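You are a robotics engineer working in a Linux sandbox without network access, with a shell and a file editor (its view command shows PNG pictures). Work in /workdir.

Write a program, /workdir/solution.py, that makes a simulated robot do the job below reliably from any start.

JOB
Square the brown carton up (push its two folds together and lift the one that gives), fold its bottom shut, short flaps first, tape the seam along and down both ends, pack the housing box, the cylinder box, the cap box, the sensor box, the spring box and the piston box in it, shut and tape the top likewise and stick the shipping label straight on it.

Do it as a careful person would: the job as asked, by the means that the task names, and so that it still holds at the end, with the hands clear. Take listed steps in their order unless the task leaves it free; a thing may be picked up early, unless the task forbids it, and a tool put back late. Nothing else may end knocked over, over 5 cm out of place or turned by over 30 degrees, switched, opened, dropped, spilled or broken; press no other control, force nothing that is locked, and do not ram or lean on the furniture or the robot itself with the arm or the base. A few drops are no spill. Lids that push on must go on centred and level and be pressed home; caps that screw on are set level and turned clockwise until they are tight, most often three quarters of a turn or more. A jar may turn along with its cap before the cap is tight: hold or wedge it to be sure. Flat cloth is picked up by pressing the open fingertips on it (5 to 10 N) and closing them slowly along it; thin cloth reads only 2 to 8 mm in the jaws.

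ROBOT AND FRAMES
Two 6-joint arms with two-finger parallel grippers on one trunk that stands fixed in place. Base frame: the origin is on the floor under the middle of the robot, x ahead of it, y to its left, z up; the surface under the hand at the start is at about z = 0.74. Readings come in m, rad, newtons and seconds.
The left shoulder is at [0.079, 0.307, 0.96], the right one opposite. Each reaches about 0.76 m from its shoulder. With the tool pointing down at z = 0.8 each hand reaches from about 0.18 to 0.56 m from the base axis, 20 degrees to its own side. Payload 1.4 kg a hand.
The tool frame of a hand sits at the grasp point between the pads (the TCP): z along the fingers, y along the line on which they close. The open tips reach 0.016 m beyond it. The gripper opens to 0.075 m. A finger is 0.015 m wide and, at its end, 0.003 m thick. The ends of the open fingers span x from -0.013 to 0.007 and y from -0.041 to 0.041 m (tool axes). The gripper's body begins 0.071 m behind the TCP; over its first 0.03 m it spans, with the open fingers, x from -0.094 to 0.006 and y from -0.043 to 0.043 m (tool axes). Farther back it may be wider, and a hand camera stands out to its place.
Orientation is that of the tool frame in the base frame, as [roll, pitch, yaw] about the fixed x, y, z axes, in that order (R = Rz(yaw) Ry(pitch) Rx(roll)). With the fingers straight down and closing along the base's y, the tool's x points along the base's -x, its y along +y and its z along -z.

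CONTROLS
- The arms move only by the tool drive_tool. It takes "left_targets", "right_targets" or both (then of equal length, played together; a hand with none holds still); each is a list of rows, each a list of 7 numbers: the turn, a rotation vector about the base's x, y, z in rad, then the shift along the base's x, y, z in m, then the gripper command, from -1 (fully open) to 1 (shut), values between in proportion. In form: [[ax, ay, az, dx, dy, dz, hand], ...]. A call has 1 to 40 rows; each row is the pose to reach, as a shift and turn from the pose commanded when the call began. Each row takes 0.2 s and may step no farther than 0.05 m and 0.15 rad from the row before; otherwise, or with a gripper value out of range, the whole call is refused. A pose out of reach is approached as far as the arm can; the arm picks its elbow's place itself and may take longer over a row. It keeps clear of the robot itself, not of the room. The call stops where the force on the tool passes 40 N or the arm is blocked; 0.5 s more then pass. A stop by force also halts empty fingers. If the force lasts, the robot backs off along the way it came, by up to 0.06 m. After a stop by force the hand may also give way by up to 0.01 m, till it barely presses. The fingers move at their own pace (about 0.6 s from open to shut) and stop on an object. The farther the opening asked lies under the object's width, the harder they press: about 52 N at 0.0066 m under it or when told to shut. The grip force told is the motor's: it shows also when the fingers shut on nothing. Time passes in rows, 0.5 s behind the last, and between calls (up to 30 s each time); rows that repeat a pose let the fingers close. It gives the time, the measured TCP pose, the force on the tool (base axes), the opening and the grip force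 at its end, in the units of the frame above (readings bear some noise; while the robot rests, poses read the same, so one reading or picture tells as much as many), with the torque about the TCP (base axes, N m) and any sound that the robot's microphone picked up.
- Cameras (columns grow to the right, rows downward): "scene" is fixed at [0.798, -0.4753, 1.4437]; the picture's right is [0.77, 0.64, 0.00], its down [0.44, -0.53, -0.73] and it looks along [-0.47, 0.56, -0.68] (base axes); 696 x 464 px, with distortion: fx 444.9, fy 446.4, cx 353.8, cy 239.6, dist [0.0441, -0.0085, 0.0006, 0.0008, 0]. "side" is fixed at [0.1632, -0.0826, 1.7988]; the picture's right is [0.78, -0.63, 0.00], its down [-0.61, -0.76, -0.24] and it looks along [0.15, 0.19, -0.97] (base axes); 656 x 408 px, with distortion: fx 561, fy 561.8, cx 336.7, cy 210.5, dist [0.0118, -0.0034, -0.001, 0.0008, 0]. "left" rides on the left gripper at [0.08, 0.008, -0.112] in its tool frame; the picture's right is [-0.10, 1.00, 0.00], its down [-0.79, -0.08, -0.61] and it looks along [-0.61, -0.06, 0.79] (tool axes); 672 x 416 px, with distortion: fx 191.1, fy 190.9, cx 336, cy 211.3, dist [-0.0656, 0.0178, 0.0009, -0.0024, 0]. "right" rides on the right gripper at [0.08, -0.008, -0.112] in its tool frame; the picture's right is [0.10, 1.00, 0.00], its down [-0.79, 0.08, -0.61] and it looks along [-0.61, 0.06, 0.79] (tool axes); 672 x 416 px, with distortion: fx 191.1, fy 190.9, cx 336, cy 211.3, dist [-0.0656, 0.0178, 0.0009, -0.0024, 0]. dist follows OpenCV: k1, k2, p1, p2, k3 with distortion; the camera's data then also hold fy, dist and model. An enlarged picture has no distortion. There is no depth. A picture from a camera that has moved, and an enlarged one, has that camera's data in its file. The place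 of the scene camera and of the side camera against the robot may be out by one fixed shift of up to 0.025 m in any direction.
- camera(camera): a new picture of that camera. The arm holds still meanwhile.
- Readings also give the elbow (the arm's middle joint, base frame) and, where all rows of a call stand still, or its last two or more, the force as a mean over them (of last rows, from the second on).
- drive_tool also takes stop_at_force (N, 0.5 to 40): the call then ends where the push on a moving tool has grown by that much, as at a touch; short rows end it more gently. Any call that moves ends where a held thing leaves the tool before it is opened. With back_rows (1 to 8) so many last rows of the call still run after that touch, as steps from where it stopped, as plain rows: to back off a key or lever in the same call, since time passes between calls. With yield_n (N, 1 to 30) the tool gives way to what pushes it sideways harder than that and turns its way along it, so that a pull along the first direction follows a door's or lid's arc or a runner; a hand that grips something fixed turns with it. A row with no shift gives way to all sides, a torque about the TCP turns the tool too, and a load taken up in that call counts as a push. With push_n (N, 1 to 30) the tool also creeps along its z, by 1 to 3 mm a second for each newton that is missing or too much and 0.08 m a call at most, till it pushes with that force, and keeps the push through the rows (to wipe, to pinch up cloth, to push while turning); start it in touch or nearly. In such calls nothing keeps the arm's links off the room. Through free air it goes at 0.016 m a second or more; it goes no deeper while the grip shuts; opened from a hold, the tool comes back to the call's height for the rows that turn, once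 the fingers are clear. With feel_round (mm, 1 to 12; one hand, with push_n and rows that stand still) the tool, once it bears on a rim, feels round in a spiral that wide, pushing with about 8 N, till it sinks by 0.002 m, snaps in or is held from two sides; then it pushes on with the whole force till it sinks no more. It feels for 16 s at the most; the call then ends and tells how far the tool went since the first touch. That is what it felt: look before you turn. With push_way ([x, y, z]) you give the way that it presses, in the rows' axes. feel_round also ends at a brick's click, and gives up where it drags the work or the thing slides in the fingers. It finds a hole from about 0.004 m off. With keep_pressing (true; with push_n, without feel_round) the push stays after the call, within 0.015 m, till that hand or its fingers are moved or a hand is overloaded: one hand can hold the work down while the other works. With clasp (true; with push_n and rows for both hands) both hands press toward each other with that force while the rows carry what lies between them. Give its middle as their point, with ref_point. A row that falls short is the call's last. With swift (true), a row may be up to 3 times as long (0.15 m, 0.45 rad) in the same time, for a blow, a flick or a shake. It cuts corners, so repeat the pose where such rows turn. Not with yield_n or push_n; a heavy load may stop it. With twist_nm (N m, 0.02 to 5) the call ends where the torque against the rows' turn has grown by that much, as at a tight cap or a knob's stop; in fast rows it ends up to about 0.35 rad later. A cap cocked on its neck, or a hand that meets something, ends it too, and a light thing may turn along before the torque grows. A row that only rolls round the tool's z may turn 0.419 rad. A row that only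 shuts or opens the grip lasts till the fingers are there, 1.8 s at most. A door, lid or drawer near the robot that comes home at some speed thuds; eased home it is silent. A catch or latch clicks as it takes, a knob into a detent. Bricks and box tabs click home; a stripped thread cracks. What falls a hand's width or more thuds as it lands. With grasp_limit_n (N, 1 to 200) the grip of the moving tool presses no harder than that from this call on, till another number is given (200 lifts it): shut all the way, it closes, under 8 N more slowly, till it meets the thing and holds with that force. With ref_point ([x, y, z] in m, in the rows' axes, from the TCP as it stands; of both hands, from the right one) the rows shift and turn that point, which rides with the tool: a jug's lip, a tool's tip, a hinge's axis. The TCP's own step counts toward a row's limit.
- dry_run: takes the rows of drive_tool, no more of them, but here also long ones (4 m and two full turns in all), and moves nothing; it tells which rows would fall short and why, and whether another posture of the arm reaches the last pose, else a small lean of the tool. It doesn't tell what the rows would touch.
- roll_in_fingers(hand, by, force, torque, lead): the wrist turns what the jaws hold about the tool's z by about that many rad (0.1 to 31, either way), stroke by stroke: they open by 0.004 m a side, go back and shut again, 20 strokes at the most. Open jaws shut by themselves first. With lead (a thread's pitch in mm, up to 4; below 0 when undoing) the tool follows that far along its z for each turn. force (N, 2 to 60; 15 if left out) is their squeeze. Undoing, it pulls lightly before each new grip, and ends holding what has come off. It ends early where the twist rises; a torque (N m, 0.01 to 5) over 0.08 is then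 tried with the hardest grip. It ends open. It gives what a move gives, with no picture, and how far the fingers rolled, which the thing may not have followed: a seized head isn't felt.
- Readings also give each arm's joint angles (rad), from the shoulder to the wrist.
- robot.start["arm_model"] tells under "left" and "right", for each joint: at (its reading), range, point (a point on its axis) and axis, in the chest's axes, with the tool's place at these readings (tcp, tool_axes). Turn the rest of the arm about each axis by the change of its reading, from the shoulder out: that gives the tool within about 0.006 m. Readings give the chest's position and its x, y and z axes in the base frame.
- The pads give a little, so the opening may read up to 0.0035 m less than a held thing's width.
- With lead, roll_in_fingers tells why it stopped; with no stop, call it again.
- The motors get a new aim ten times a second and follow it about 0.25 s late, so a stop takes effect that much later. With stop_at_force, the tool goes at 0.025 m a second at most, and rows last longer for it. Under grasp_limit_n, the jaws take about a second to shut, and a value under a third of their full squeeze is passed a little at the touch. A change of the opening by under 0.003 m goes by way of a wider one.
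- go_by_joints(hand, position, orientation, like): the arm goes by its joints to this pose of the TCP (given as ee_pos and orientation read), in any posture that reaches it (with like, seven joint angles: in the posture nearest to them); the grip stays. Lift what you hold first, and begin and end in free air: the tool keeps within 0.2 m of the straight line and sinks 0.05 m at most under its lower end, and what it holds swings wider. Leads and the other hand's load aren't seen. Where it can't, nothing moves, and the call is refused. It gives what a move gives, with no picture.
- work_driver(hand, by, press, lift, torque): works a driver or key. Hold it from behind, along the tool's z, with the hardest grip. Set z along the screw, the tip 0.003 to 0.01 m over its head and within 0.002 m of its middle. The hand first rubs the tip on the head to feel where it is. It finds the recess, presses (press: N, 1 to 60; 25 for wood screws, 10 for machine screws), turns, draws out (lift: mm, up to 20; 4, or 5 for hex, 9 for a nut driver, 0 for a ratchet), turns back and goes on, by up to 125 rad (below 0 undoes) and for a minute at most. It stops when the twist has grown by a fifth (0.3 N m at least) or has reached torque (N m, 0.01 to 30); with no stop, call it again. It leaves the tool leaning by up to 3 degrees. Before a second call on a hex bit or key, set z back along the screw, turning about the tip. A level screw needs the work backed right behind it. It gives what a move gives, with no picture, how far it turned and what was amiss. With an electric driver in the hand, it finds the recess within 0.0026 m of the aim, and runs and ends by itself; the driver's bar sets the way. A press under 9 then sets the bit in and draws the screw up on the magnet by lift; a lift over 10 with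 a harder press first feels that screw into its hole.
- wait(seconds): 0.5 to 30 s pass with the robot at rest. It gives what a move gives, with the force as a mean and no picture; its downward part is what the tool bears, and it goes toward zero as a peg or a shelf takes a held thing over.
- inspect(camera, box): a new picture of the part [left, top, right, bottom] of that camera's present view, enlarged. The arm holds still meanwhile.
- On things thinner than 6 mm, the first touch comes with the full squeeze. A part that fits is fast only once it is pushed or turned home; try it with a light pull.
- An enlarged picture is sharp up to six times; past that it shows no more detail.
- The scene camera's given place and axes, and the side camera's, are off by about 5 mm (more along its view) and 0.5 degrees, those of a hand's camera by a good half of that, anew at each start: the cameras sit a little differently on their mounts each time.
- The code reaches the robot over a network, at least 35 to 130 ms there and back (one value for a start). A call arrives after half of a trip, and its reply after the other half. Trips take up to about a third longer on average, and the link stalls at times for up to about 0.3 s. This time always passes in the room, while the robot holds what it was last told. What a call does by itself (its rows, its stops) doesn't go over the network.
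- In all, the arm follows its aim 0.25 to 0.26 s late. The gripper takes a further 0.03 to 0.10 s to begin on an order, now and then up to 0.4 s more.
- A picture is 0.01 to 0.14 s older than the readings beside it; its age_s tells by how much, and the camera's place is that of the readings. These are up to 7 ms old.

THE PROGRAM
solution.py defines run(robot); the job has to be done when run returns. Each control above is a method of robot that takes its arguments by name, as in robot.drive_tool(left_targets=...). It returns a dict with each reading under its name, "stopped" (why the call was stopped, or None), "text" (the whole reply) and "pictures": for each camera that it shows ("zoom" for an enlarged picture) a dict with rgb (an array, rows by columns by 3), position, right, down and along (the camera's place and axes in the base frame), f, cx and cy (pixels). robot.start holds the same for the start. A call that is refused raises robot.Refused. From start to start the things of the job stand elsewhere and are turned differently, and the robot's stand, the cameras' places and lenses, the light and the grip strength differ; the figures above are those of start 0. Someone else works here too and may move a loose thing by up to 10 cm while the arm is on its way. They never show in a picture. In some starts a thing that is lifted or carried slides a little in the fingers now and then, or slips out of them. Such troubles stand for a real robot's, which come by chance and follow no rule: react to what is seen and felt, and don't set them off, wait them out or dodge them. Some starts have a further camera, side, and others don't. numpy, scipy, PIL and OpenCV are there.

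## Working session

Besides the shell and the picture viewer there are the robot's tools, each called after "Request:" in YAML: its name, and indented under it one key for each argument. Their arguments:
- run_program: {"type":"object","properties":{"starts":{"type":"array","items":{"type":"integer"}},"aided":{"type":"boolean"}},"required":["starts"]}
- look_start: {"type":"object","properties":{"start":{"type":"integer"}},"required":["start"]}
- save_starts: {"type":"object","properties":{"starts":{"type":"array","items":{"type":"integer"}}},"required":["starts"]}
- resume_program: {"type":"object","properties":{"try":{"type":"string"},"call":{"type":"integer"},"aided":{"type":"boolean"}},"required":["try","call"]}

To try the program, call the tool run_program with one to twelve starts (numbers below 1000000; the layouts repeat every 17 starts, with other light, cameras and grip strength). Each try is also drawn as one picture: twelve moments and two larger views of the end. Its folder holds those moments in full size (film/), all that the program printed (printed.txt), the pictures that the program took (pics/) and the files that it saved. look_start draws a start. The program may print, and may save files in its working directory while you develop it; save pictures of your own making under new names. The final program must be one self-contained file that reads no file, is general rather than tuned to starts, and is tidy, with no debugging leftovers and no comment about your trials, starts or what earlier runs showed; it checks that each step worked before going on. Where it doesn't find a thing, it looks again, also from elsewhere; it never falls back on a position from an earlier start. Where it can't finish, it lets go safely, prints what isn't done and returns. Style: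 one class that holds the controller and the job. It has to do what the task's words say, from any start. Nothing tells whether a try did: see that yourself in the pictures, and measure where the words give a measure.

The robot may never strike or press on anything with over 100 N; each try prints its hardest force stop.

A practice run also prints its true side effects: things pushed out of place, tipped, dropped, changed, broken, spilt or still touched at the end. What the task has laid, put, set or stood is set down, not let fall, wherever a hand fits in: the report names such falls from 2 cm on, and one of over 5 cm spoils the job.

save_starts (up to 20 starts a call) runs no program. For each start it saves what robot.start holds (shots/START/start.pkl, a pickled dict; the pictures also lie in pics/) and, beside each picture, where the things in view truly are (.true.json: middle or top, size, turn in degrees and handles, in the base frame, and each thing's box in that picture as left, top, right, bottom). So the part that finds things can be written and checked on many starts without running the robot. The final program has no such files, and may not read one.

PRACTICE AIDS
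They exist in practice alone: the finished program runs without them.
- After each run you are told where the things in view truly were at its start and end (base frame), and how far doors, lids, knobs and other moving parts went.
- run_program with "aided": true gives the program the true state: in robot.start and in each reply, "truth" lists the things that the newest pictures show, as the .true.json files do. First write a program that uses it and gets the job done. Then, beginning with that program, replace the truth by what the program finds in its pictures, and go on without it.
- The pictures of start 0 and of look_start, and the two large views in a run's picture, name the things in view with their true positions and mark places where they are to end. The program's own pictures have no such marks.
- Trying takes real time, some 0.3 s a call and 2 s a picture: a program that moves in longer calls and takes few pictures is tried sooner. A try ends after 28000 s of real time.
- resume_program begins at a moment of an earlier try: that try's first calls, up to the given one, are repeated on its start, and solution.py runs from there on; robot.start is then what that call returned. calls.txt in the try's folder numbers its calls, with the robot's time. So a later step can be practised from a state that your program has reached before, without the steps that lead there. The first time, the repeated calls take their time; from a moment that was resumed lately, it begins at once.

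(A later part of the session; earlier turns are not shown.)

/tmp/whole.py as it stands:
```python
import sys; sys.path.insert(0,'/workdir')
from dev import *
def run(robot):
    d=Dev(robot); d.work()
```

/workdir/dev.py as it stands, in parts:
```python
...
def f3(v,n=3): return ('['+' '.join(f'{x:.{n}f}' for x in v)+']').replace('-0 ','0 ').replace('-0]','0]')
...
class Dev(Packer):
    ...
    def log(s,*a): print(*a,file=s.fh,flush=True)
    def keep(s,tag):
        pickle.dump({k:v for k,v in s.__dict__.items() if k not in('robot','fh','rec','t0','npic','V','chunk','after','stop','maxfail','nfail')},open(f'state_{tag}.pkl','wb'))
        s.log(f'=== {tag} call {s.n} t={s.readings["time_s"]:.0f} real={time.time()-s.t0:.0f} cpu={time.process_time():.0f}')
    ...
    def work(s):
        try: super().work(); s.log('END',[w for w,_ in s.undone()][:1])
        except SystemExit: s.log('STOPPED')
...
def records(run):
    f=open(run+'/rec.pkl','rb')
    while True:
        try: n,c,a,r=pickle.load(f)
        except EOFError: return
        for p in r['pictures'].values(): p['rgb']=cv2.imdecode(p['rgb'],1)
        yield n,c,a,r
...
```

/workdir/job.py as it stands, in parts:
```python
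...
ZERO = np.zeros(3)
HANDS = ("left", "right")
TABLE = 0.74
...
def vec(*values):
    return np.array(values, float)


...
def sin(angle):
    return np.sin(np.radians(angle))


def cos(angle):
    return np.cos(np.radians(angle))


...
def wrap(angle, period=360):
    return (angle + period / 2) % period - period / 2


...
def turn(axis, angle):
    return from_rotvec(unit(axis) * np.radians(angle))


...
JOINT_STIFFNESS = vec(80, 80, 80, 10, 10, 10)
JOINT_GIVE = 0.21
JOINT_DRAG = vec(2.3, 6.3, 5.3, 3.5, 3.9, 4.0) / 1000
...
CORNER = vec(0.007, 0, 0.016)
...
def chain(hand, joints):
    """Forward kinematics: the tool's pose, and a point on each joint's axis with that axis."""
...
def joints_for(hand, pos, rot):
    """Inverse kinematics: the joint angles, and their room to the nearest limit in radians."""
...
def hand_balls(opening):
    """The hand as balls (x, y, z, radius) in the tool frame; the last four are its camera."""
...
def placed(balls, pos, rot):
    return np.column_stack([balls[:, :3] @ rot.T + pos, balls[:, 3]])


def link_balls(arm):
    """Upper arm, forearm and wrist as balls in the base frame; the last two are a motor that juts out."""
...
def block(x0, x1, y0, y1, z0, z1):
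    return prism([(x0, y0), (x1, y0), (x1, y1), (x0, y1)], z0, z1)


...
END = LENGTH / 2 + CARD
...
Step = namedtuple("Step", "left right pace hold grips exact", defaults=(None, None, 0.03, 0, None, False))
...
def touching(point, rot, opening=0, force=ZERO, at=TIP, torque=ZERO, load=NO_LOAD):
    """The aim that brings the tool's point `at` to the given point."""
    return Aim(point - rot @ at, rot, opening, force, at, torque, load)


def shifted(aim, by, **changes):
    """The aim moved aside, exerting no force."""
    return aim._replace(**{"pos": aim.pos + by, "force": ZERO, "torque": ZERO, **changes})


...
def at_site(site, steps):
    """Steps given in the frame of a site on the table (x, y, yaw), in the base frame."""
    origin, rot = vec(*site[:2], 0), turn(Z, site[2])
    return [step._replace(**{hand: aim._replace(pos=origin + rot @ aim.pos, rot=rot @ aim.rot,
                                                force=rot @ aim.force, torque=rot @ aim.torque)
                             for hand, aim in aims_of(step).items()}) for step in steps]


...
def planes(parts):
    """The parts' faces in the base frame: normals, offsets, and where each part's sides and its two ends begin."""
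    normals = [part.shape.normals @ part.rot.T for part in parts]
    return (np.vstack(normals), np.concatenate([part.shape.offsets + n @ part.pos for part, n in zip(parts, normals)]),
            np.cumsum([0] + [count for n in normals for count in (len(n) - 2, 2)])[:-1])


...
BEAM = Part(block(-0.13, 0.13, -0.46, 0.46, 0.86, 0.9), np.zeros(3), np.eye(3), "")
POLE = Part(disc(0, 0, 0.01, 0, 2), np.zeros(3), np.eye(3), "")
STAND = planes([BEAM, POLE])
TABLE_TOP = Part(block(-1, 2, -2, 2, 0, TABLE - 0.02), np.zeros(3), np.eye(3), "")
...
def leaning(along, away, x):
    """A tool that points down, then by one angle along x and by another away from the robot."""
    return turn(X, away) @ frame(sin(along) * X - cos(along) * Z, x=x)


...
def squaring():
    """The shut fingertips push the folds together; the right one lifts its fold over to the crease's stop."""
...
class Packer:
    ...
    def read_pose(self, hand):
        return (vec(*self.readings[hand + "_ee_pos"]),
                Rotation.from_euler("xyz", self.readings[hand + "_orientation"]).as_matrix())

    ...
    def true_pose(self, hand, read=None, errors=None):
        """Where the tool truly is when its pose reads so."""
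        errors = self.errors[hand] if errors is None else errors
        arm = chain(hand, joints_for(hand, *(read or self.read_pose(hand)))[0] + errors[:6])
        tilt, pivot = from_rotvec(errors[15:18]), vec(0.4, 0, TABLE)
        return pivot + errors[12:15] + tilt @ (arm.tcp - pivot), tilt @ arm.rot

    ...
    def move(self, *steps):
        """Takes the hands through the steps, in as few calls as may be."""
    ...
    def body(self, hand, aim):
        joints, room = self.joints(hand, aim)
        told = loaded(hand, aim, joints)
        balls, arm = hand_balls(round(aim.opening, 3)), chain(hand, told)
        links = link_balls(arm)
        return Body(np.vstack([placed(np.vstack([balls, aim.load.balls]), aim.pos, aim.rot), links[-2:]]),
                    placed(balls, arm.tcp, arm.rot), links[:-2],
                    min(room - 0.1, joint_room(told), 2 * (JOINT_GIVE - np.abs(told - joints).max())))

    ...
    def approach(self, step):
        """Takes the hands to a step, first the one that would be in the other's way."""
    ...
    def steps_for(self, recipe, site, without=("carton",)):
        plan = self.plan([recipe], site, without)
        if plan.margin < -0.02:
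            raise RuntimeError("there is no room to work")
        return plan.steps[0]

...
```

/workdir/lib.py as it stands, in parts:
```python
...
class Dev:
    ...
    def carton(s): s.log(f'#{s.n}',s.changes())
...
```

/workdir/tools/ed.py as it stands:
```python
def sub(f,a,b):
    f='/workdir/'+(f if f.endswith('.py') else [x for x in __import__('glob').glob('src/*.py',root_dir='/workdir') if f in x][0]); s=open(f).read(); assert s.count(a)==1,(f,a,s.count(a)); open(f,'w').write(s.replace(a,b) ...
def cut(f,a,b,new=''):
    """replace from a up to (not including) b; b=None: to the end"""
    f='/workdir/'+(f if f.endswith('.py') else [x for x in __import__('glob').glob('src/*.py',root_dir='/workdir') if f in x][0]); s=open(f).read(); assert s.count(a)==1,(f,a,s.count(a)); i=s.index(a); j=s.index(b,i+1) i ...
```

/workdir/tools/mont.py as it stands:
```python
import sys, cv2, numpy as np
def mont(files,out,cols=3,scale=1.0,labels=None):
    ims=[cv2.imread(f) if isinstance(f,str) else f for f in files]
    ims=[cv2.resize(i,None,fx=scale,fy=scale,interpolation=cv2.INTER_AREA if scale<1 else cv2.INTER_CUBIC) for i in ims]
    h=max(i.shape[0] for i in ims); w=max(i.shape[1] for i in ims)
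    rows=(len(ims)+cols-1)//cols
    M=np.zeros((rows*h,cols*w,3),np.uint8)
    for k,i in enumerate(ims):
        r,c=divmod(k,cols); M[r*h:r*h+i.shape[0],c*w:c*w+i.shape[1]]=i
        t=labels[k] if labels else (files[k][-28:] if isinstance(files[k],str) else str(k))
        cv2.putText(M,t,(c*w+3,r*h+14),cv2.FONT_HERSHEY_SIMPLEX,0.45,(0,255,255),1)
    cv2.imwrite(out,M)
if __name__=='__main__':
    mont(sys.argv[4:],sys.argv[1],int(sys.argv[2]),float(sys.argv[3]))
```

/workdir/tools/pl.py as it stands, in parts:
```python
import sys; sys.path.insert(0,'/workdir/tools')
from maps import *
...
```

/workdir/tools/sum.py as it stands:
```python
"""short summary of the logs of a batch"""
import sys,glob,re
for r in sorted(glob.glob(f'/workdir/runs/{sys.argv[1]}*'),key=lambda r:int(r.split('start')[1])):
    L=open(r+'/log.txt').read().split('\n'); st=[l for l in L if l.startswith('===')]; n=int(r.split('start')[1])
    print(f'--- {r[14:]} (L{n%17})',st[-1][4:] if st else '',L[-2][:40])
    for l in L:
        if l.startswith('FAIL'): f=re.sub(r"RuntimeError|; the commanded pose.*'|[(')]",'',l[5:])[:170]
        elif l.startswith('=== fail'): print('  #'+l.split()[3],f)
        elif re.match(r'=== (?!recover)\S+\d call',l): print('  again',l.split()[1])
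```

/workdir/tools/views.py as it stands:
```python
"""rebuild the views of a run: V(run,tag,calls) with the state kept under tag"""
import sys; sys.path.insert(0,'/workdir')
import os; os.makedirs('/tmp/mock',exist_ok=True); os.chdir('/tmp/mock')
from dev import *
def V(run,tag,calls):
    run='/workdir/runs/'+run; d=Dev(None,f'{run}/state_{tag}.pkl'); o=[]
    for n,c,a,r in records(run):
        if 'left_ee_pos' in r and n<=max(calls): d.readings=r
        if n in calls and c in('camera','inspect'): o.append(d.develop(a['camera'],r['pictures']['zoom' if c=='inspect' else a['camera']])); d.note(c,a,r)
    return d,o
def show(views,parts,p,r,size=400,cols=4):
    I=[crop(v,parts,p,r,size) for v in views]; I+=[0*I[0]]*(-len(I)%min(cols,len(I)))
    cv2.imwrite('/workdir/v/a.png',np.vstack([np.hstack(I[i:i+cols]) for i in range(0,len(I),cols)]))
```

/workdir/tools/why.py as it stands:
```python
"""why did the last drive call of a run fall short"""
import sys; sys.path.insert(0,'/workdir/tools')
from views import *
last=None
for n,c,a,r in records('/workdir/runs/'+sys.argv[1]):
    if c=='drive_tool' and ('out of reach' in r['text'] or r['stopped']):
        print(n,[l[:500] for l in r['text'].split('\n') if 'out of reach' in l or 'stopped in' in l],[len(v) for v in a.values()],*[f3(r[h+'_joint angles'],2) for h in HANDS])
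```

```bash
cd /workdir; pkill -f "top -bn1"
python - <<'E'
import sys; sys.path.insert(0,'/workdir/tools')
from ed import *
sub('dev.py',"        try: super().work();","        if type(s).__name__=='Dev': sys.stdout=open(os.devnull,'w')\n        try: super().work();")
E
for s in 37 38 40 41; do echo "-- $s"; grep -v "^   fit.W\|#[0-9] \|#[1-3][0-9] " runs/073_start$s/log.txt | head -16 | cut -c1-190; done
```

```text
-- 37
#40 look_ro L 
#41 look_ro L 
err  car[-1 1 1] boa[-2 6 0] hou[-3 4 0] cyl[-2 3 -1] cap[-3 4 0] spr[-3 1 -3] pis[-4 2 0] sen[-3 3 -1] gun[1 3 1] lab[-2 3 0]
=== survey call 45 t=127 real=116 cpu=15
   fit4 0.94 [445 61 -109] c2 [0 1 0 -2] err[0 0 0 1]
#52 perform Le[-19 -10 -4]F[-1 0 4] Re[10 16 14] carton[441 49 742 -108 0]
#53 perform L RF[-4 -4 1] 
#54 perform L R 
#55 perform L R 
   fit4 0.53 [440 50 -107] c9 [0 3 -1 -2] err[1 1 9 1]
   fit4 0.93 [441 50 -107] c2 [0 1 -2 -4] err[1 1 0 1]
=== square_up call 61 t=190 real=164 cpu=20
   plan squarin rolling pinchin m5  3s
   plan squarin m5  1s
   fit4 0.91 [440 50 -107] c2 [0 1 0 -4] err[0 0 0 1]
#68 perform Le[-20 -14 -3] Re[10 18 15] carton[437 32 742 -105 0]
-- 38
#40 look_ro L 
#41 look_ro L 
err  car[-1 0 -1] boa[2 4 0] hou[3 2 -1] cyl[2 1 0] cap[3 3 0] spr[2 1 -1] pis[1 2 0] sen[1 2 0] gun[-2 2 0] lab[-4 3 -1]
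=== survey call 45 t=126 real=119 cpu=16
   plan squarin rolling pinchin m-3  6s
   plan squarin rolling pinchin m1 [427 -45 -70] 29s
   fit4 0.84 [369 -35 -102] c2 [-1 0 -1 -2] err[1 -1 0 -1]
#52 perform L Re[-5 -4 3] carton[430 -47 742 -72 0]
#53 perform L R 
   fit4 0.87 [431 -46 -72] c3 [-4 3 -2 -2] err[2 -1 1 0]
   plan squarin rolling pinchin m-0  2s
   plan squarin rolling pinchin m1 [433 -27 -116] 14s
   plan squarin m-0  2s
   fit4 0.72 [430 -47 -72] c3 [-3 3 -4 -5] err[1 -2 1 0]
#66 perform Le[-6 3 -2]F[-3 6 9] Re[12 -11 5]F[2 -8 2] carton[430 -33 778 -70 19]
#67 perform Le[-17 36 -18]F[-4 12 2] Re[31 -67 -30]F[6 -13 -3] carton[380 118 889 -70 26]
-- 40
#40 look_ro L 
err  car[-2 -5 0] boa[1 -1 0] hou[1 -1 0] cyl[1 -3 0] cap[0 -1 0] spr[-3 -3 4] pis[0 -2 0] sen[1 -3 -1] gun[-2 -4 0] lab[-3 -4 0]
=== survey call 44 t=129 real=119 cpu=16
   plan squarin rolling pinchin m-1  7s
   plan squarin rolling pinchin m5 [337 -105 -90] 26s
   fit4 0.84 [488 -73 -94] c3 [0 0 -2 2] err[1 0 1 -1]
#51 perform Le[0 4 0] Re[10 -2 1] carton[347 -97 742 -88 0]
#52 perform L R 
   fit4 0.92 [347 -101 -88] c2 [0 -1 -2 1] err[2 1 0 0]
   plan squarin rolling pinchin m5  3s
   plan squarin m5  2s
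   fit4 0.86 [346 -102 -88] c3 [0 0 -1 1] err[1 0 0 0]
#65 perform Le[-1 10 4] Re[-3 -51 -113] carton[351 -93 742 -90 0] !! stopped in row 20 (left hand): the force on the tool passed its limit at 40 N (the readings are from after the stop); the
FAIL square_up RuntimeError('stopped in row 20 (left hand): the force on the tool passed its limit at 40 N (the readings are from after the stop); the commanded pose is now the measured one'
=== fail65 call 65 t=215 real=212 cpu=39
#66 let_go Le[-2 1 -5] Re[-6 8 1] carton[351 -87 742 -90 0]
-- 41
#40 look_ro Le[-6 0 -2]F[-5 0 0] 
#41 look_ro LF[4 -1 0] 
err  car[-18 -5 0] boa[-15 -2 0] hou[-17 -2 0] cyl[-17 -3 0] cap[-17 -2 0] spr[-19 -2 3] pis[-18 -3 0] sen[-17 -3 0] gun[-18 -4 0] lab[-19 -3 -1]
=== survey call 45 t=132 real=118 cpu=16
   plan squarin rolling pinchin m1  6s
   plan squarin rolling pinchin m3 [371 -137 -83] 22s
   plan squarin m1  1s
   fit4 0.85 [439 -129 -92] c3 [1 1 1 -1] err[0 0 0 0]
#52 perform Le[2 3 0]F[1 6 6] Re[-5 15 4]F[4 -7 0] carton[465 -120 742 -95 0] lw=48
#53 perform L Re[8 6 11] carton[462 -117 742 -94 0]
#54 perform L R carton[462 -108 742 -96 0] lw=85
#55 perform L R 
   fit4 0.88 [445 -112 -96] c85 [1 -2 0 0] err[1 1 0 0]
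=== square_up call 61 t=214 real=198 cpu=39
   fit4 0.86 [445 -113 -96] c85 [2 -1 0 1] err[1 0 0 0]
#68 perform Le[-3 -10 6] Re[-1 7 3]F[-6 0 -3] carton[419 -76 834 -87 44] lw=63
```

```bash
cd /workdir; python tools/why.py 073_start40 | cut -c1-330 | head -5; cat > /tmp/t3.py <<'E'
import sys; sys.path.insert(0,'/workdir/tools')
from views import *
for n,c,a,r in records('/workdir/runs/073_start40'):
    if n==65: print(r['text'][:1300]); print(np.round(np.array(a['left_targets'])[10:24:2,:6]*1e3))
E
python /tmp/t3.py; ls runs/073_start40/pics | sed -n '40,60p' | tr '\n' ' '
```

```text
65 ['stopped in row 20 (left hand): the force on the tool passed its limit at 40 N (the readings are from after the stop); the commanded pose is now the measured one'] [40, 40] [0.54 0.64 0.00 2.07 0.12 1.13 0.65] [-0.57 0.53 0.00 2.24 0.38 0.83 -0.67]
83 ["right hand out of reach, approached as far as the arm can: row 22 (row 22: the arm would meet the robot's body; short by 0.006 m and 0.035 rad)"] [40, 40] [0.50 0.68 0.00 2.00 0.19 1.12 0.57] [-0.58 0.47 0.00 2.44 0.14 0.72 -0.63]
84 ["right hand out of reach, approached as far as the arm can: row 1 (row 1: the arm would meet the robot's body; short by 0.014 m and 0.07 rad)"] [18, 18] [0.50 0.68 0.00 2.00 0.19 1.11 0.57] [-0.58 0.47 0.00 2.44 0.14 0.72 -0.63]
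85 ["right hand out of reach, approached as far as the arm can: row 1 (row 1: the arm would meet the robot's body; short by 0.021 m and 0.105 rad)"] [17, 17] [0.50 0.68 0.00 2.00 0.19 1.11 0.57] [-0.58 0.47 0.00 2.44 0.14 0.72 -0.63]
86 ["right hand out of reach, approached as far as the arm can: row 1 (row 1: the arm would meet the robot's body; short by 0.028 m and 0.14 rad)"] [16, 16] [0.50 0.68 0.00 2.00 0.19 1.11 0.57] [-0.58 0.47 0.00 2.44 0.14 0.72 -0.63]
time_s: 215.4
left_ee_pos: [0.3246, 0.0313, 0.7593]
left_orientation: [-2.613, -0.005, -3.1]
left_force: [-0.5, 1.2, 1.6]
left_wrist_torque: [-0.01, 0.03, 0.0]
left_opening: 0.0001
left_grip_force: 0.0
left_joint angles: [0.539, 0.641, 0.0, 2.073, 0.12, 1.133, 0.651]
left_elbow: [0.2122, 0.2092, 1.1733]
right_ee_pos: [0.3287, -0.364, 0.7664]
right_orientation: [2.515, 0.422, 3.096]
right_force: [0.4, -1.3, -0.9]
right_wrist_torque: [-0.12, -0.02, 0.01]
right_opening: 0.0
right_grip_force: 38.3
right_joint angles: [-0.572, 0.529, 0.0, 2.244, 0.38, 0.831, -0.67]
right_elbow: [0.1881, -0.3823, 1.1875]
left joints allow a turn about the tool's z of: [2.793, -1.396]
right joints allow a turn about the tool's z of: [2.967, -1.396]
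chest position: [-0.0, 0.0001, 0.96]
chest axes: [[1.0, 0.0, 0.0], [0.0, 1.0, 0.0], [0.0, 0.0, 1.0]]
stops so far: 1, the hardest at 40 N
stopped in row 20 (left hand): the force on the tool passed its limit at 40 N (the readings are from after the stop); the commanded pose is now the measured one
[[  22.    1.   10.   -3.   -1. -105.]
 [  19.   -2.    9.   -3.   -7. -106.]
 [  17.   -5.    8.   -2.  -13. -106.]
 [  -5.  -15.    4.   -0.  -21. -103.]
 [ -45.  -31.   -4.    3.  -31.  -98.]
 [ -86.  -47.  -13.    6.  -41.  -91.]
 [-127.  -62.  -24.    9.  -51.  -85.]]
049_left.png 052_left.json 052_left.png 056_left.json 056_left.png 059_scene.json 059_scene.png 060_side.json 060_side.png 064_zoom.json 064_zoom.png 065_zoom.json 065_zoom.png 066_left.json 066_left.png 067_right.json 067_right.png 074_zoom.json 074_zoom.png 075_zoom.json 075_zoom.png 
```

```bash
cd /workdir; grep -A9 "=== recover" runs/073_start40/log.txt | head -8 | cut -c1-150; cat > /tmp/t3.py <<'E'
import sys; sys.path.insert(0,'/workdir/tools')
from views import *
for tag in('fail87','fail113','fail138'):
    d=Dev(None,f'/workdir/runs/073_start40/state_{tag}.pkl')
    for nm,(p,R) in (('sent',d.sent['right']),('read',d.read_pose('right'))):
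        q=joints_for('right',p,R)[0]; B=placed(hand_balls(0),p,R); Lk=link_balls(chain('right',q))
        g=[gap(b[None],STAND) for b in B]; gl=[gap(b[None],STAND) for b in Lk[9:]]
        print(nm,f3(q,2),f3(p),'hand',np.argmin(g),f3([min(g)]),f3(B[np.argmin(g)]),'link',np.argmin(gl),f3([min(gl)]),'cam-shoulder',f3([np.linalg.norm((B[-1,:3]-SHOULDER['right'])[:2])]))
E
python /tmp/t3.py
```

```text
=== recover76 call 76 t=244 real=230 cpu=41
   plan squarin rolling pinchin m5  2s
   plan squarin m5  1s
   fit4 0.90 [351 -92 -90] c2 [1 0 -3 3] err[1 0 0 0]
#87 perform Le[-1 9 0]F[-2 16 8] Re[-11 -38 -113]F[0 -5 0]  !! right hand out of reach, approached as far as the arm can: row 1 (row 1: the arm would 
#87 perform Le[-1 9 0]F[-2 16 8] Re[-11 -38 -113]F[0 -5 0]  !! right hand out of reach, approached as far as the arm can: row 1 (row 1: the arm would 
#87 perform Le[-1 9 0]F[-2 16 8] Re[-11 -38 -113]F[0 -5 0]  !! right hand out of reach, approached as far as the arm can: row 1 (row 1: the arm would 
#87 perform Le[-1 9 0]F[-2 16 8] Re[-11 -38 -113]F[0 -5 0]  !! right hand out of reach, approached as far as the arm can: row 1 (row 1: the arm would 
sent [-0.56 0.47 2.45 0.21 0.64 -0.61] [0.306 -0.316 0.775] hand 42 [0.053] [0.179 -0.384 0.807 0.019] link 10 [0.108] cam-shoulder [0.146]
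read [-0.58 0.47 2.44 0.14 0.72 -0.63] [0.320 -0.342 0.766] hand 42 [0.067] [0.191 -0.405 0.800 0.019] link 10 [0.114] cam-shoulder [0.168]
sent [-0.54 0.45 2.49 0.15 0.64 -0.55] [0.306 -0.308 0.775] hand 42 [0.053] [0.179 -0.375 0.807 0.019] link 10 [0.107] cam-shoulder [0.141]
read [-0.56 0.44 2.48 0.06 0.74 -0.58] [0.322 -0.339 0.765] hand 42 [0.068] [0.192 -0.399 0.799 0.019] link 9 [0.113] cam-shoulder [0.165]
sent [-0.52 0.43 2.47 0.16 0.71 -0.47] [0.307 -0.312 0.775] hand 42 [0.046] [0.180 -0.373 0.818 0.019] link 10 [0.112] cam-shoulder [0.140]
read [-0.55 0.43 2.46 0.11 0.80 -0.50] [0.318 -0.339 0.766] hand 42 [0.057] [0.188 -0.393 0.812 0.019] link 10 [0.117] cam-shoulder [0.158]
```

```bash
cd /workdir; ls runs/073_start38/*.jpg | head -30 | xargs -n1 basename | tr '\n' ' '; python tools/mont.py v/a.png 1 0.8 $(ls runs/073_start38/fit65_*.jpg | head -1) $(ls runs/073_start38/fit75_*.jpg | head -1); grep -A5 "^#68" runs/073_start41/log.txt | cut -c1-150; grep -A5 "^#82" runs/073_start41/log.txt | cut -c1-150
```

```text
fit102_23.jpg fit102_24.jpg fit102_25.jpg fit102_26.jpg fit102_27.jpg fit102_28.jpg fit51_1.jpg fit59_2.jpg fit59_3.jpg fit65_4.jpg fit75_10.jpg fit75_5.jpg fit75_6.jpg fit75_7.jpg fit75_8.jpg fit75_9.jpg fit84_11.jpg fit84_12.jpg fit84_13.jpg fit84_14.jpg fit84_15.jpg fit84_16.jpg fit93_17.jpg fit93_18.jpg fit93_19.jpg fit93_20.jpg fit93_21.jpg fit93_22.jpg #68 perform Le[-3 -10 6] Re[-1 7 3]F[-6 0 -3] carton[419 -76 834 -87 44] lw=63
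#69 perform L R carton[426 -96 742 -67 0] lw=77
   fit4W 0.88 [410 -100 -67] c77 [1 -2 0 -1] err[2 1 0 0]
=== stand_up call 75 t=242 real=226 cpu=46
   fit4 0.75 [409 -102 -67] c77 [0 -1 0 0] err[1 0 0 0]
#82 perform Le[9 -20 25] Re[-12 15 7]F[-8 2 -2] carton[419 -91 742 -72 0] lw=80
#82 perform Le[9 -20 25] Re[-12 15 7]F[-8 2 -2] carton[419 -91 742 -72 0] lw=80
#83 perform LF[-2 2 -5] RF[-9 2 -4] 
   fit4 0.88 [402 -95 -72] c81 [0 -2 -1 -1] err[2 1 0 0]
=== stand_up89 call 89 t=285 real=256 cpu=48
   fit4 0.83 [402 -97 -72] c82 [0 -1 0 0] err[1 0 0 0]
#96 perform Le[7 -20 24] Re[-11 16 6] carton[411 -81 742 -77 0]
```

View /workdir/v/a.png

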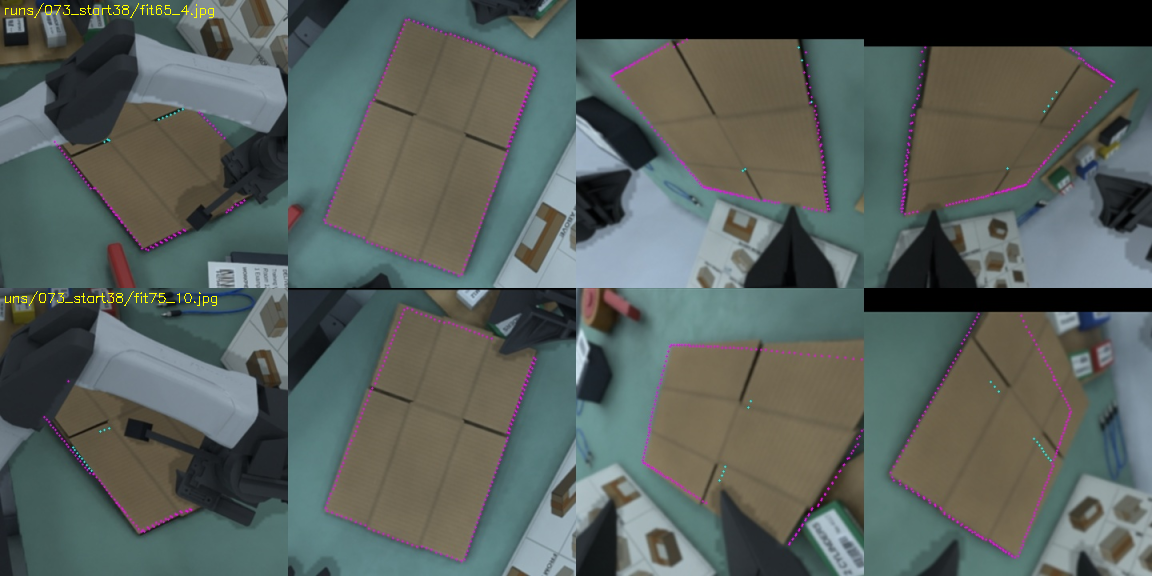

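```bash
cd /workdir; cat >> dev.py <<'E'
def tips(d):
    def f(x=''):
        C=turn(Z,-d.carton.site[2]); o=f'#{d.n}'; O=vec(*d.carton.site[:2],TABLE)
        for h in HANDS:
            a=d.aims[h]; p,R=d.true_pose(h); o+=f' {h[0].upper()}{f3(C@(p+R@a.at-O)*1e3,0)}z{(a.pos+a.rot@a.at-O)[2]*1e3:.0f} F{f3((C@d.readings[h+"_force"])[::2],0)}'
        t=d.truth['brown carton']; w=[d.truth['brown carton '+k+' wall']['now'] for k in('left','right') if 'brown carton '+k+' wall' in d.fresh]
        d.log(o,f"c{f3(C@(t['centre']+d.gauge-O)*1e3,0)} y{wrap(t['yaw']-d.carton.site[2]):.0f} t{t['tilt']:.0f} w{f3(w[:1],1)}")
    d.roller=d.after=f
E
sed -i "s/'chunk','after','stop'/'chunk','after','roller','stop'/" dev.py
cat > solution.py <<'E'
import sys; sys.path.insert(0,'/workdir')
from dev import *
def run(robot):
    d=Dev(robot,f'/workdir/runs/073_start{os.getcwd().split("start")[1]}/state_survey.pkl')
    st=at_site(d.carton.site,d.steps_for(squaring(),d.carton.site))
    d.approach(st[0]); d.move(*st[:2]); d.keep('pre'); d.chunk=3; tips(d)
    d.move(*st[2:9])
E
```

```text
(no output)
```

Request:
resume_program:
  try: "073_start37"
  call: 45
  aided: true

```text
start 37: the program ran to its end; ended at 156 s after 16 calls; force stops 0; side effects: none; picture: runs/074_start37/film.png
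truly, at the start (base frame, m): brown carton middle [0.446, 0.06, 0.742], turned -110.0 degrees; housing box middle [0.52, 0.457, 0.763], turned -84.0 degrees; brown carton inside top [0.408, 0.073, 0.818], turned -110.0 degrees; cylinder box middle [0.528, 0.327, 0.765], turned -89.0 degrees; cap box middle [0.44, 0.452, 0.766], turned -87.0 degrees; sensor box middle [0.449, 0.322, 0.761], turned -83.0 degrees; spring box middle [0.367, 0.447, 0.762], turned -82.0 degrees; piston box middle [0.376, 0.317, 0.763], turned -88.0 degrees; shipping label middle [0.601, -0.294, 0.815], turned -72.0 degrees; brown carton back bottom flap middle [0.317, -0.053, 0.751], turned to 0.0 degrees (shut 90.0, open 0.0); order board middle [0.44, 0.383, 0.744], turned -86.0 degrees; brown carton front bottom flap middle [0.367, 0.088, 0.742], turned to 0.0 degrees (shut 90.0, open 0.0); brown carton right bottom flap middle [0.308, -0.087, 0.744], turned to -0.0 degrees (shut 90.0, open 0.0); brown carton left bottom flap middle [0.382, 0.12, 0.748], turned to 0.0 degrees (shut 90.0, open 0.0); brown carton back wall middle [0.396, -0.081, 0.751], turned to 178.0 degrees (shut 90.0, open 0.0); brown carton right wall middle [0.384, -0.114, 0.744], turned to 2.0 degrees (shut 90.0, open 0.0)
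truly, at the end (base frame, m): brown carton middle [0.42, 0.014, 0.742], turned -99.0 degrees; housing box middle [0.52, 0.457, 0.763], turned -84.0 degrees; brown carton inside top [0.381, 0.02, 0.818], turned -99.0 degrees; cylinder box middle [0.528, 0.327, 0.765], turned -89.0 degrees; cap box middle [0.44, 0.452, 0.766], turned -87.0 degrees; sensor box middle [0.449, 0.322, 0.761], turned -83.0 degrees; spring box middle [0.367, 0.447, 0.762], turned -82.0 degrees; piston box middle [0.376, 0.317, 0.763], turned -88.0 degrees; shipping label middle [0.601, -0.294, 0.815], turned -72.0 degrees; brown carton left wall middle [0.425, 0.049, 0.748], turned to 2.0 degrees (shut 90.0, open 0.0); brown carton left bottom flap middle [0.346, 0.061, 0.748], turned to 0.0 degrees (shut 90.0, open 0.0); brown carton left top flap middle [0.504, 0.036, 0.748], turned to 0.0 degrees (shut 90.0, open 0.0); brown carton front bottom flap middle [0.337, 0.027, 0.742], turned to 0.1 degrees (shut 90.0, open 0.0); brown carton back wall middle [0.397, -0.134, 0.751], turned to 178.0 degrees (shut 90.0, open 0.0); brown carton back bottom flap middle [0.314, -0.121, 0.751], turned to 0.0 degrees (shut 90.0, open 0.0); brown carton right wall middle [0.392, -0.169, 0.744], turned to 2.0 degrees (shut 90.0, open 0.0)
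truly, parts that move: brown carton back bottom flap turns from 90 (shut) to 0 (open) degrees: 0 at the start, 0 to 0 on the way, 0 at the end; brown carton front bottom flap turns from 90 (shut) to 0 (open) degrees: 0 at the start, 0 to 0.1 on the way, 0.1 at the end; brown carton right bottom flap turns from 90 (shut) to 0 (open) degrees: -0 at the start, -0 to -0 on the way, 0 at the end; brown carton left bottom flap turns from 90 (shut) to 0 (open) degrees: 0 at the start, 0 to 0 on the way, 0 at the end; brown carton back wall turns from 90 (shut) to 0 (open) degrees: 178 at the start, 178 to 178 on the way, 178 at the end; brown carton right wall turns from 90 (shut) to 0 (open) degrees: 2 at the start, 2 to 2 on the way, 2 at the end; brown carton left wall turns from 90 (shut) to 0 (open) degrees: 2 at the start, 2 to 2 on the way, 2 at the end; brown carton back top flap turns from 90 (shut) to 0 (open) degrees: 0 at the start, 0 to 0 on the way, 0 at the end
```

```bash
cd /workdir; cut -c1-150 runs/074*/log.txt
```

```text
#48 move L R 
=== pre call 48 t=140 real=8 cpu=1
#49 L[-127 -28 8]z11 F[0 1] R[279 -28 13]z14 F[-1 2] c[0 2 2] y-1 t0 w[2.0]
#50 L[-128 -31 -2]z1 F[0 4] R[278 -27 3]z4 F[1 1] c[0 2 2] y-1 t0 w[2.0]
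#51 L[-126 -30 -1]z1 F[-5 2] R[266 -24 6]z4 F[0 0] c[0 2 2] y-1 t0 w[2.0]
#52 L[-118 -30 -2]z1 F[-4 4] R[256 -22 8]z4 F[1 1] c[-4 1 2] y-1 t0 w[2.0]
#53 L[-114 -30 -1]z1 F[-8 4] R[252 -21 8]z4 F[4 3] c[-6 1 2] y-1 t0 w[2.0]
#54 L[-113 -31 -1]z1 F[-12 4] R[251 -21 9]z4 F[10 -1] c[-6 1 2] y-1 t0 w[2.0]
#55 L[-54 -61 2]z1 F[4 2] R[216 -11 47]z12 F[0 -2] c[50 -8 2] y10 t0 w[2.0]
#56 L[-53 -67 2]z1 F[-1 -1] R[211 -14 72]z35 F[-1 -2] c[52 -8 2] y10 t0 w[2.0]
#57 L[-60 -64 -1]z1 F[0 0] R[210 -17 91]z61 F[1 -4] c[52 -8 2] y10 t0 w[2.0]
#58 L[-66 -63 -2]z1 F[3 2] R[205 -18 107]z87 F[0 0] c[52 -8 2] y10 t0 w[2.0]
#59 L[-70 -62 -2]z1 F[3 3] R[196 -19 125]z110 F[1 -2] c[52 -8 2] y10 t0 w[2.0]
#60 L[-73 -61 -2]z1 F[3 3] R[179 -21 139]z124 F[1 -2] c[52 -8 2] y10 t0 w[2.0]
#61 L[-76 -60 -2]z1 F[3 2] R[170 -21 147]z134 F[2 -1] c[52 -8 2] y10 t0 w[2.0]
```

```bash
cd /workdir; python - <<'E'
import sys; sys.path.insert(0,'/workdir/tools')
from ed import *
sub('b_arm','JOINT_GIVE = 0.21','JOINT_GIVE, TOOL_GIVE = 0.3, 0.115')
sub('f_core','''2 * (JOINT_GIVE - np.abs(told - joints).max())))''','''2 * (JOINT_GIVE - np.abs(told - joints).max()),
                        6 * (TOOL_GIVE - np.linalg.norm(arm.tcp - aim.pos))))''')
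sub('d_aims','STAND = planes([BEAM, POLE])','STAND = planes([BEAM, POLE, BEAM._replace(shape=block(-0.13, 0.146, -0.46, 0.46, 0.6, 0.85))])')
E
cat > solution.py <<'E'
import sys; sys.path.insert(0,'/workdir')
from dev import *
def run(robot):
    d=Dev(robot,f'/workdir/runs/073_start{os.getcwd().split("start")[1]}/state_survey.pkl')
    def left(back=0.0, up=0.0, force=ZERO): return touching(vec(-END - back, 0, TABLE + 0.0015 + up), leaning(32, 0, -Y), 0, force, CORNER)
    def right(angle, radius=0.15, force=0): return touching(vec(0.111 + radius * cos(angle), 0, TABLE + 0.004 + radius * sin(angle)), leaning(-32, 0, -Y), 0, -force * X, CORNER)
    M=lambda *s: d.move(*at_site(d.carton.site,s))
    d.approach(at_site(d.carton.site,[Step(left(.012,.05),shifted(right(0,.165),.05*Z))])[0]); tips(d)
    M(Step(left(.01,0,-2*Z),shifted(right(0,.163),-.0025*Z,force=-2*Z),.005))
    M(Step(left(.002,.002),right(0,.154),.005,exact=True)); d.keep('pre')
    for f in (4,9,14,18): M(Step(left(0,0,f*X-f*.3*Z),right(0,force=f),.008))
    for a in (2,4,7,10,15,20): M(Step(left(0,0,14*X-5*Z),right(a,force=14),.008))
E
```

```text
(no output)
```

Request:
resume_program:
  try: "073_start37"
  call: 45
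  aided: true

```text
start 37: the program ran to its end; ended at 157 s after 16 calls; force stops 0; side effects: pk carton is still touched; pk carton right is still touched; pk carton back is still touched; pk carton left is still touched; picture: runs/075_start37/film.png
truly, at the start (base frame, m): brown carton middle [0.446, 0.06, 0.742], turned -110.0 degrees; housing box middle [0.52, 0.457, 0.763], turned -84.0 degrees; brown carton inside top [0.408, 0.073, 0.818], turned -110.0 degrees; cylinder box middle [0.528, 0.327, 0.765], turned -89.0 degrees; cap box middle [0.44, 0.452, 0.766], turned -87.0 degrees; sensor box middle [0.449, 0.322, 0.761], turned -83.0 degrees; spring box middle [0.367, 0.447, 0.762], turned -82.0 degrees; piston box middle [0.376, 0.317, 0.763], turned -88.0 degrees; shipping label middle [0.601, -0.294, 0.815], turned -72.0 degrees; brown carton back bottom flap middle [0.317, -0.053, 0.751], turned to 0.0 degrees (shut 90.0, open 0.0); order board middle [0.44, 0.383, 0.744], turned -86.0 degrees; brown carton front bottom flap middle [0.367, 0.088, 0.742], turned to 0.0 degrees (shut 90.0, open 0.0); brown carton right bottom flap middle [0.308, -0.087, 0.744], turned to -0.0 degrees (shut 90.0, open 0.0); brown carton left bottom flap middle [0.382, 0.12, 0.748], turned to 0.0 degrees (shut 90.0, open 0.0); brown carton back wall middle [0.396, -0.081, 0.751], turned to 178.0 degrees (shut 90.0, open 0.0); brown carton right wall middle [0.384, -0.114, 0.744], turned to 2.0 degrees (shut 90.0, open 0.0)
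truly, at the end (base frame, m): housing box middle [0.52, 0.457, 0.763], turned -84.0 degrees; brown carton inside top [0.41, 0.073, 0.818], turned -110.0 degrees; cylinder box middle [0.528, 0.327, 0.765], turned -89.0 degrees; cap box middle [0.44, 0.452, 0.766], turned -87.0 degrees; sensor box middle [0.449, 0.322, 0.761], turned -83.0 degrees; spring box middle [0.367, 0.447, 0.762], turned -82.0 degrees; piston box middle [0.376, 0.317, 0.763], turned -88.0 degrees; shipping label middle [0.601, -0.294, 0.815], turned -72.0 degrees; brown carton left wall middle [0.462, 0.1, 0.776], turned to 24.0 degrees (shut 90.0, open 0.0); brown carton right wall middle [0.387, -0.109, 0.772], turned to 23.9 degrees (shut 90.0, open 0.0); brown carton left top flap middle [0.537, 0.073, 0.776], turned to 0.0 degrees (shut 90.0, open 0.0); brown carton left bottom flap middle [0.386, 0.127, 0.776], turned to 0.0 degrees (shut 90.0, open 0.0); brown carton back wall middle [0.401, -0.069, 0.806], turned to 156.1 degrees (shut 90.0, open 0.0); brown carton right bottom flap middle [0.312, -0.082, 0.772], turned to -0.0 degrees (shut 90.0, open 0.0); brown carton back top flap middle [0.48, -0.097, 0.806], turned to 0.0 degrees (shut 90.0, open 0.0); brown carton front top flap middle [0.526, 0.032, 0.742], turned to 0.0 degrees (shut 90.0, open 0.0)
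truly, parts that move: brown carton back bottom flap turns from 90 (shut) to 0 (open) degrees: 0 at the start, 0 to 0 on the way, 0 at the end; brown carton front bottom flap turns from 90 (shut) to 0 (open) degrees: 0 at the start, 0 to 0 on the way, 0 at the end; brown carton right bottom flap turns from 90 (shut) to 0 (open) degrees: -0 at the start, -0 to -0 on the way, -0 at the end; brown carton left bottom flap turns from 90 (shut) to 0 (open) degrees: 0 at the start, 0 to 0 on the way, 0 at the end; brown carton back wall turns from 90 (shut) to 0 (open) degrees: 178 at the start, 156.1 to 178 on the way, 156.1 at the end; brown carton right wall turns from 90 (shut) to 0 (open) degrees: 2 at the start, 2 to 23.9 on the way, 23.9 at the end; brown carton right top flap turns from 90 (shut) to 0 (open) degrees: -0 at the start, -0 to -0 on the way, -0 at the end; brown carton left wall turns from 90 (shut) to 0 (open) degrees: 2 at the start, 2 to 24 on the way, 24 at the end
```

```bash
cd /workdir; cut -c1-150 runs/075*/log.txt
```

```text
#48 L[-125 -1 -1]z1 F[-3 1] R[274 1 2]z1 F[0 2] c[0 2 2] y-1 t0 w[2.0]
#49 L[-114 -1 1]z3 F[-2 -2] R[265 2 4]z4 F[1 -1] c[0 2 2] y-1 t0 w[2.0]
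#50 L[-117 -1 2]z5 F[1 -1] R[265 -2 3]z4 F[0 -1] c[0 2 2] y-1 t0 w[2.0]
#51 L[-116 -1 2]z5 F[0 -1] R[265 1 5]z5 F[-1 -1] c[0 2 2] y-1 t0 w[2.0]
=== pre call 51 t=146 real=14 cpu=1
#52 L[-108 -2 2]z1 F[-1 3] R[259 4 7]z4 F[3 2] c[0 2 2] y-1 t0 w[2.0]
#53 L[-107 0 2]z1 F[-8 1] R[257 3 7]z4 F[9 1] c[0 2 2] y-1 t0 w[2.0]
#54 L[-105 0 2]z1 F[-9 4] R[256 3 8]z4 F[13 -2] c[0 2 2] y-1 t0 w[2.0]
#55 L[-103 1 2]z1 F[-16 3] R[255 2 8]z4 F[18 2] c[0 2 2] y-1 t0 w[2.0]
#56 L[-105 1 2]z1 F[-13 1] R[256 2 14]z9 F[13 0] c[0 2 2] y-1 t0 w[4.2]
#57 L[-105 1 2]z1 F[-11 3] R[255 2 19]z14 F[14 1] c[0 2 2] y-1 t0 w[6.1]
#58 L[-105 1 2]z1 F[-12 3] R[255 3 26]z22 F[13 -1] c[0 2 2] y-1 t0 w[8.9]
#59 L[-105 1 2]z1 F[-12 3] R[253 3 35]z30 F[13 0] c[0 2 2] y-1 t0 w[12.6]
#60 L[-105 1 2]z1 F[-12 3] R[249 2 49]z43 F[13 0] c[0 2 2] y-1 t0 w[17.9]
#61 L[-106 1 2]z1 F[-12 2] R[244 3 63]z55 F[13 2] c[0 2 2] y-1 t0 w[24.0]
```

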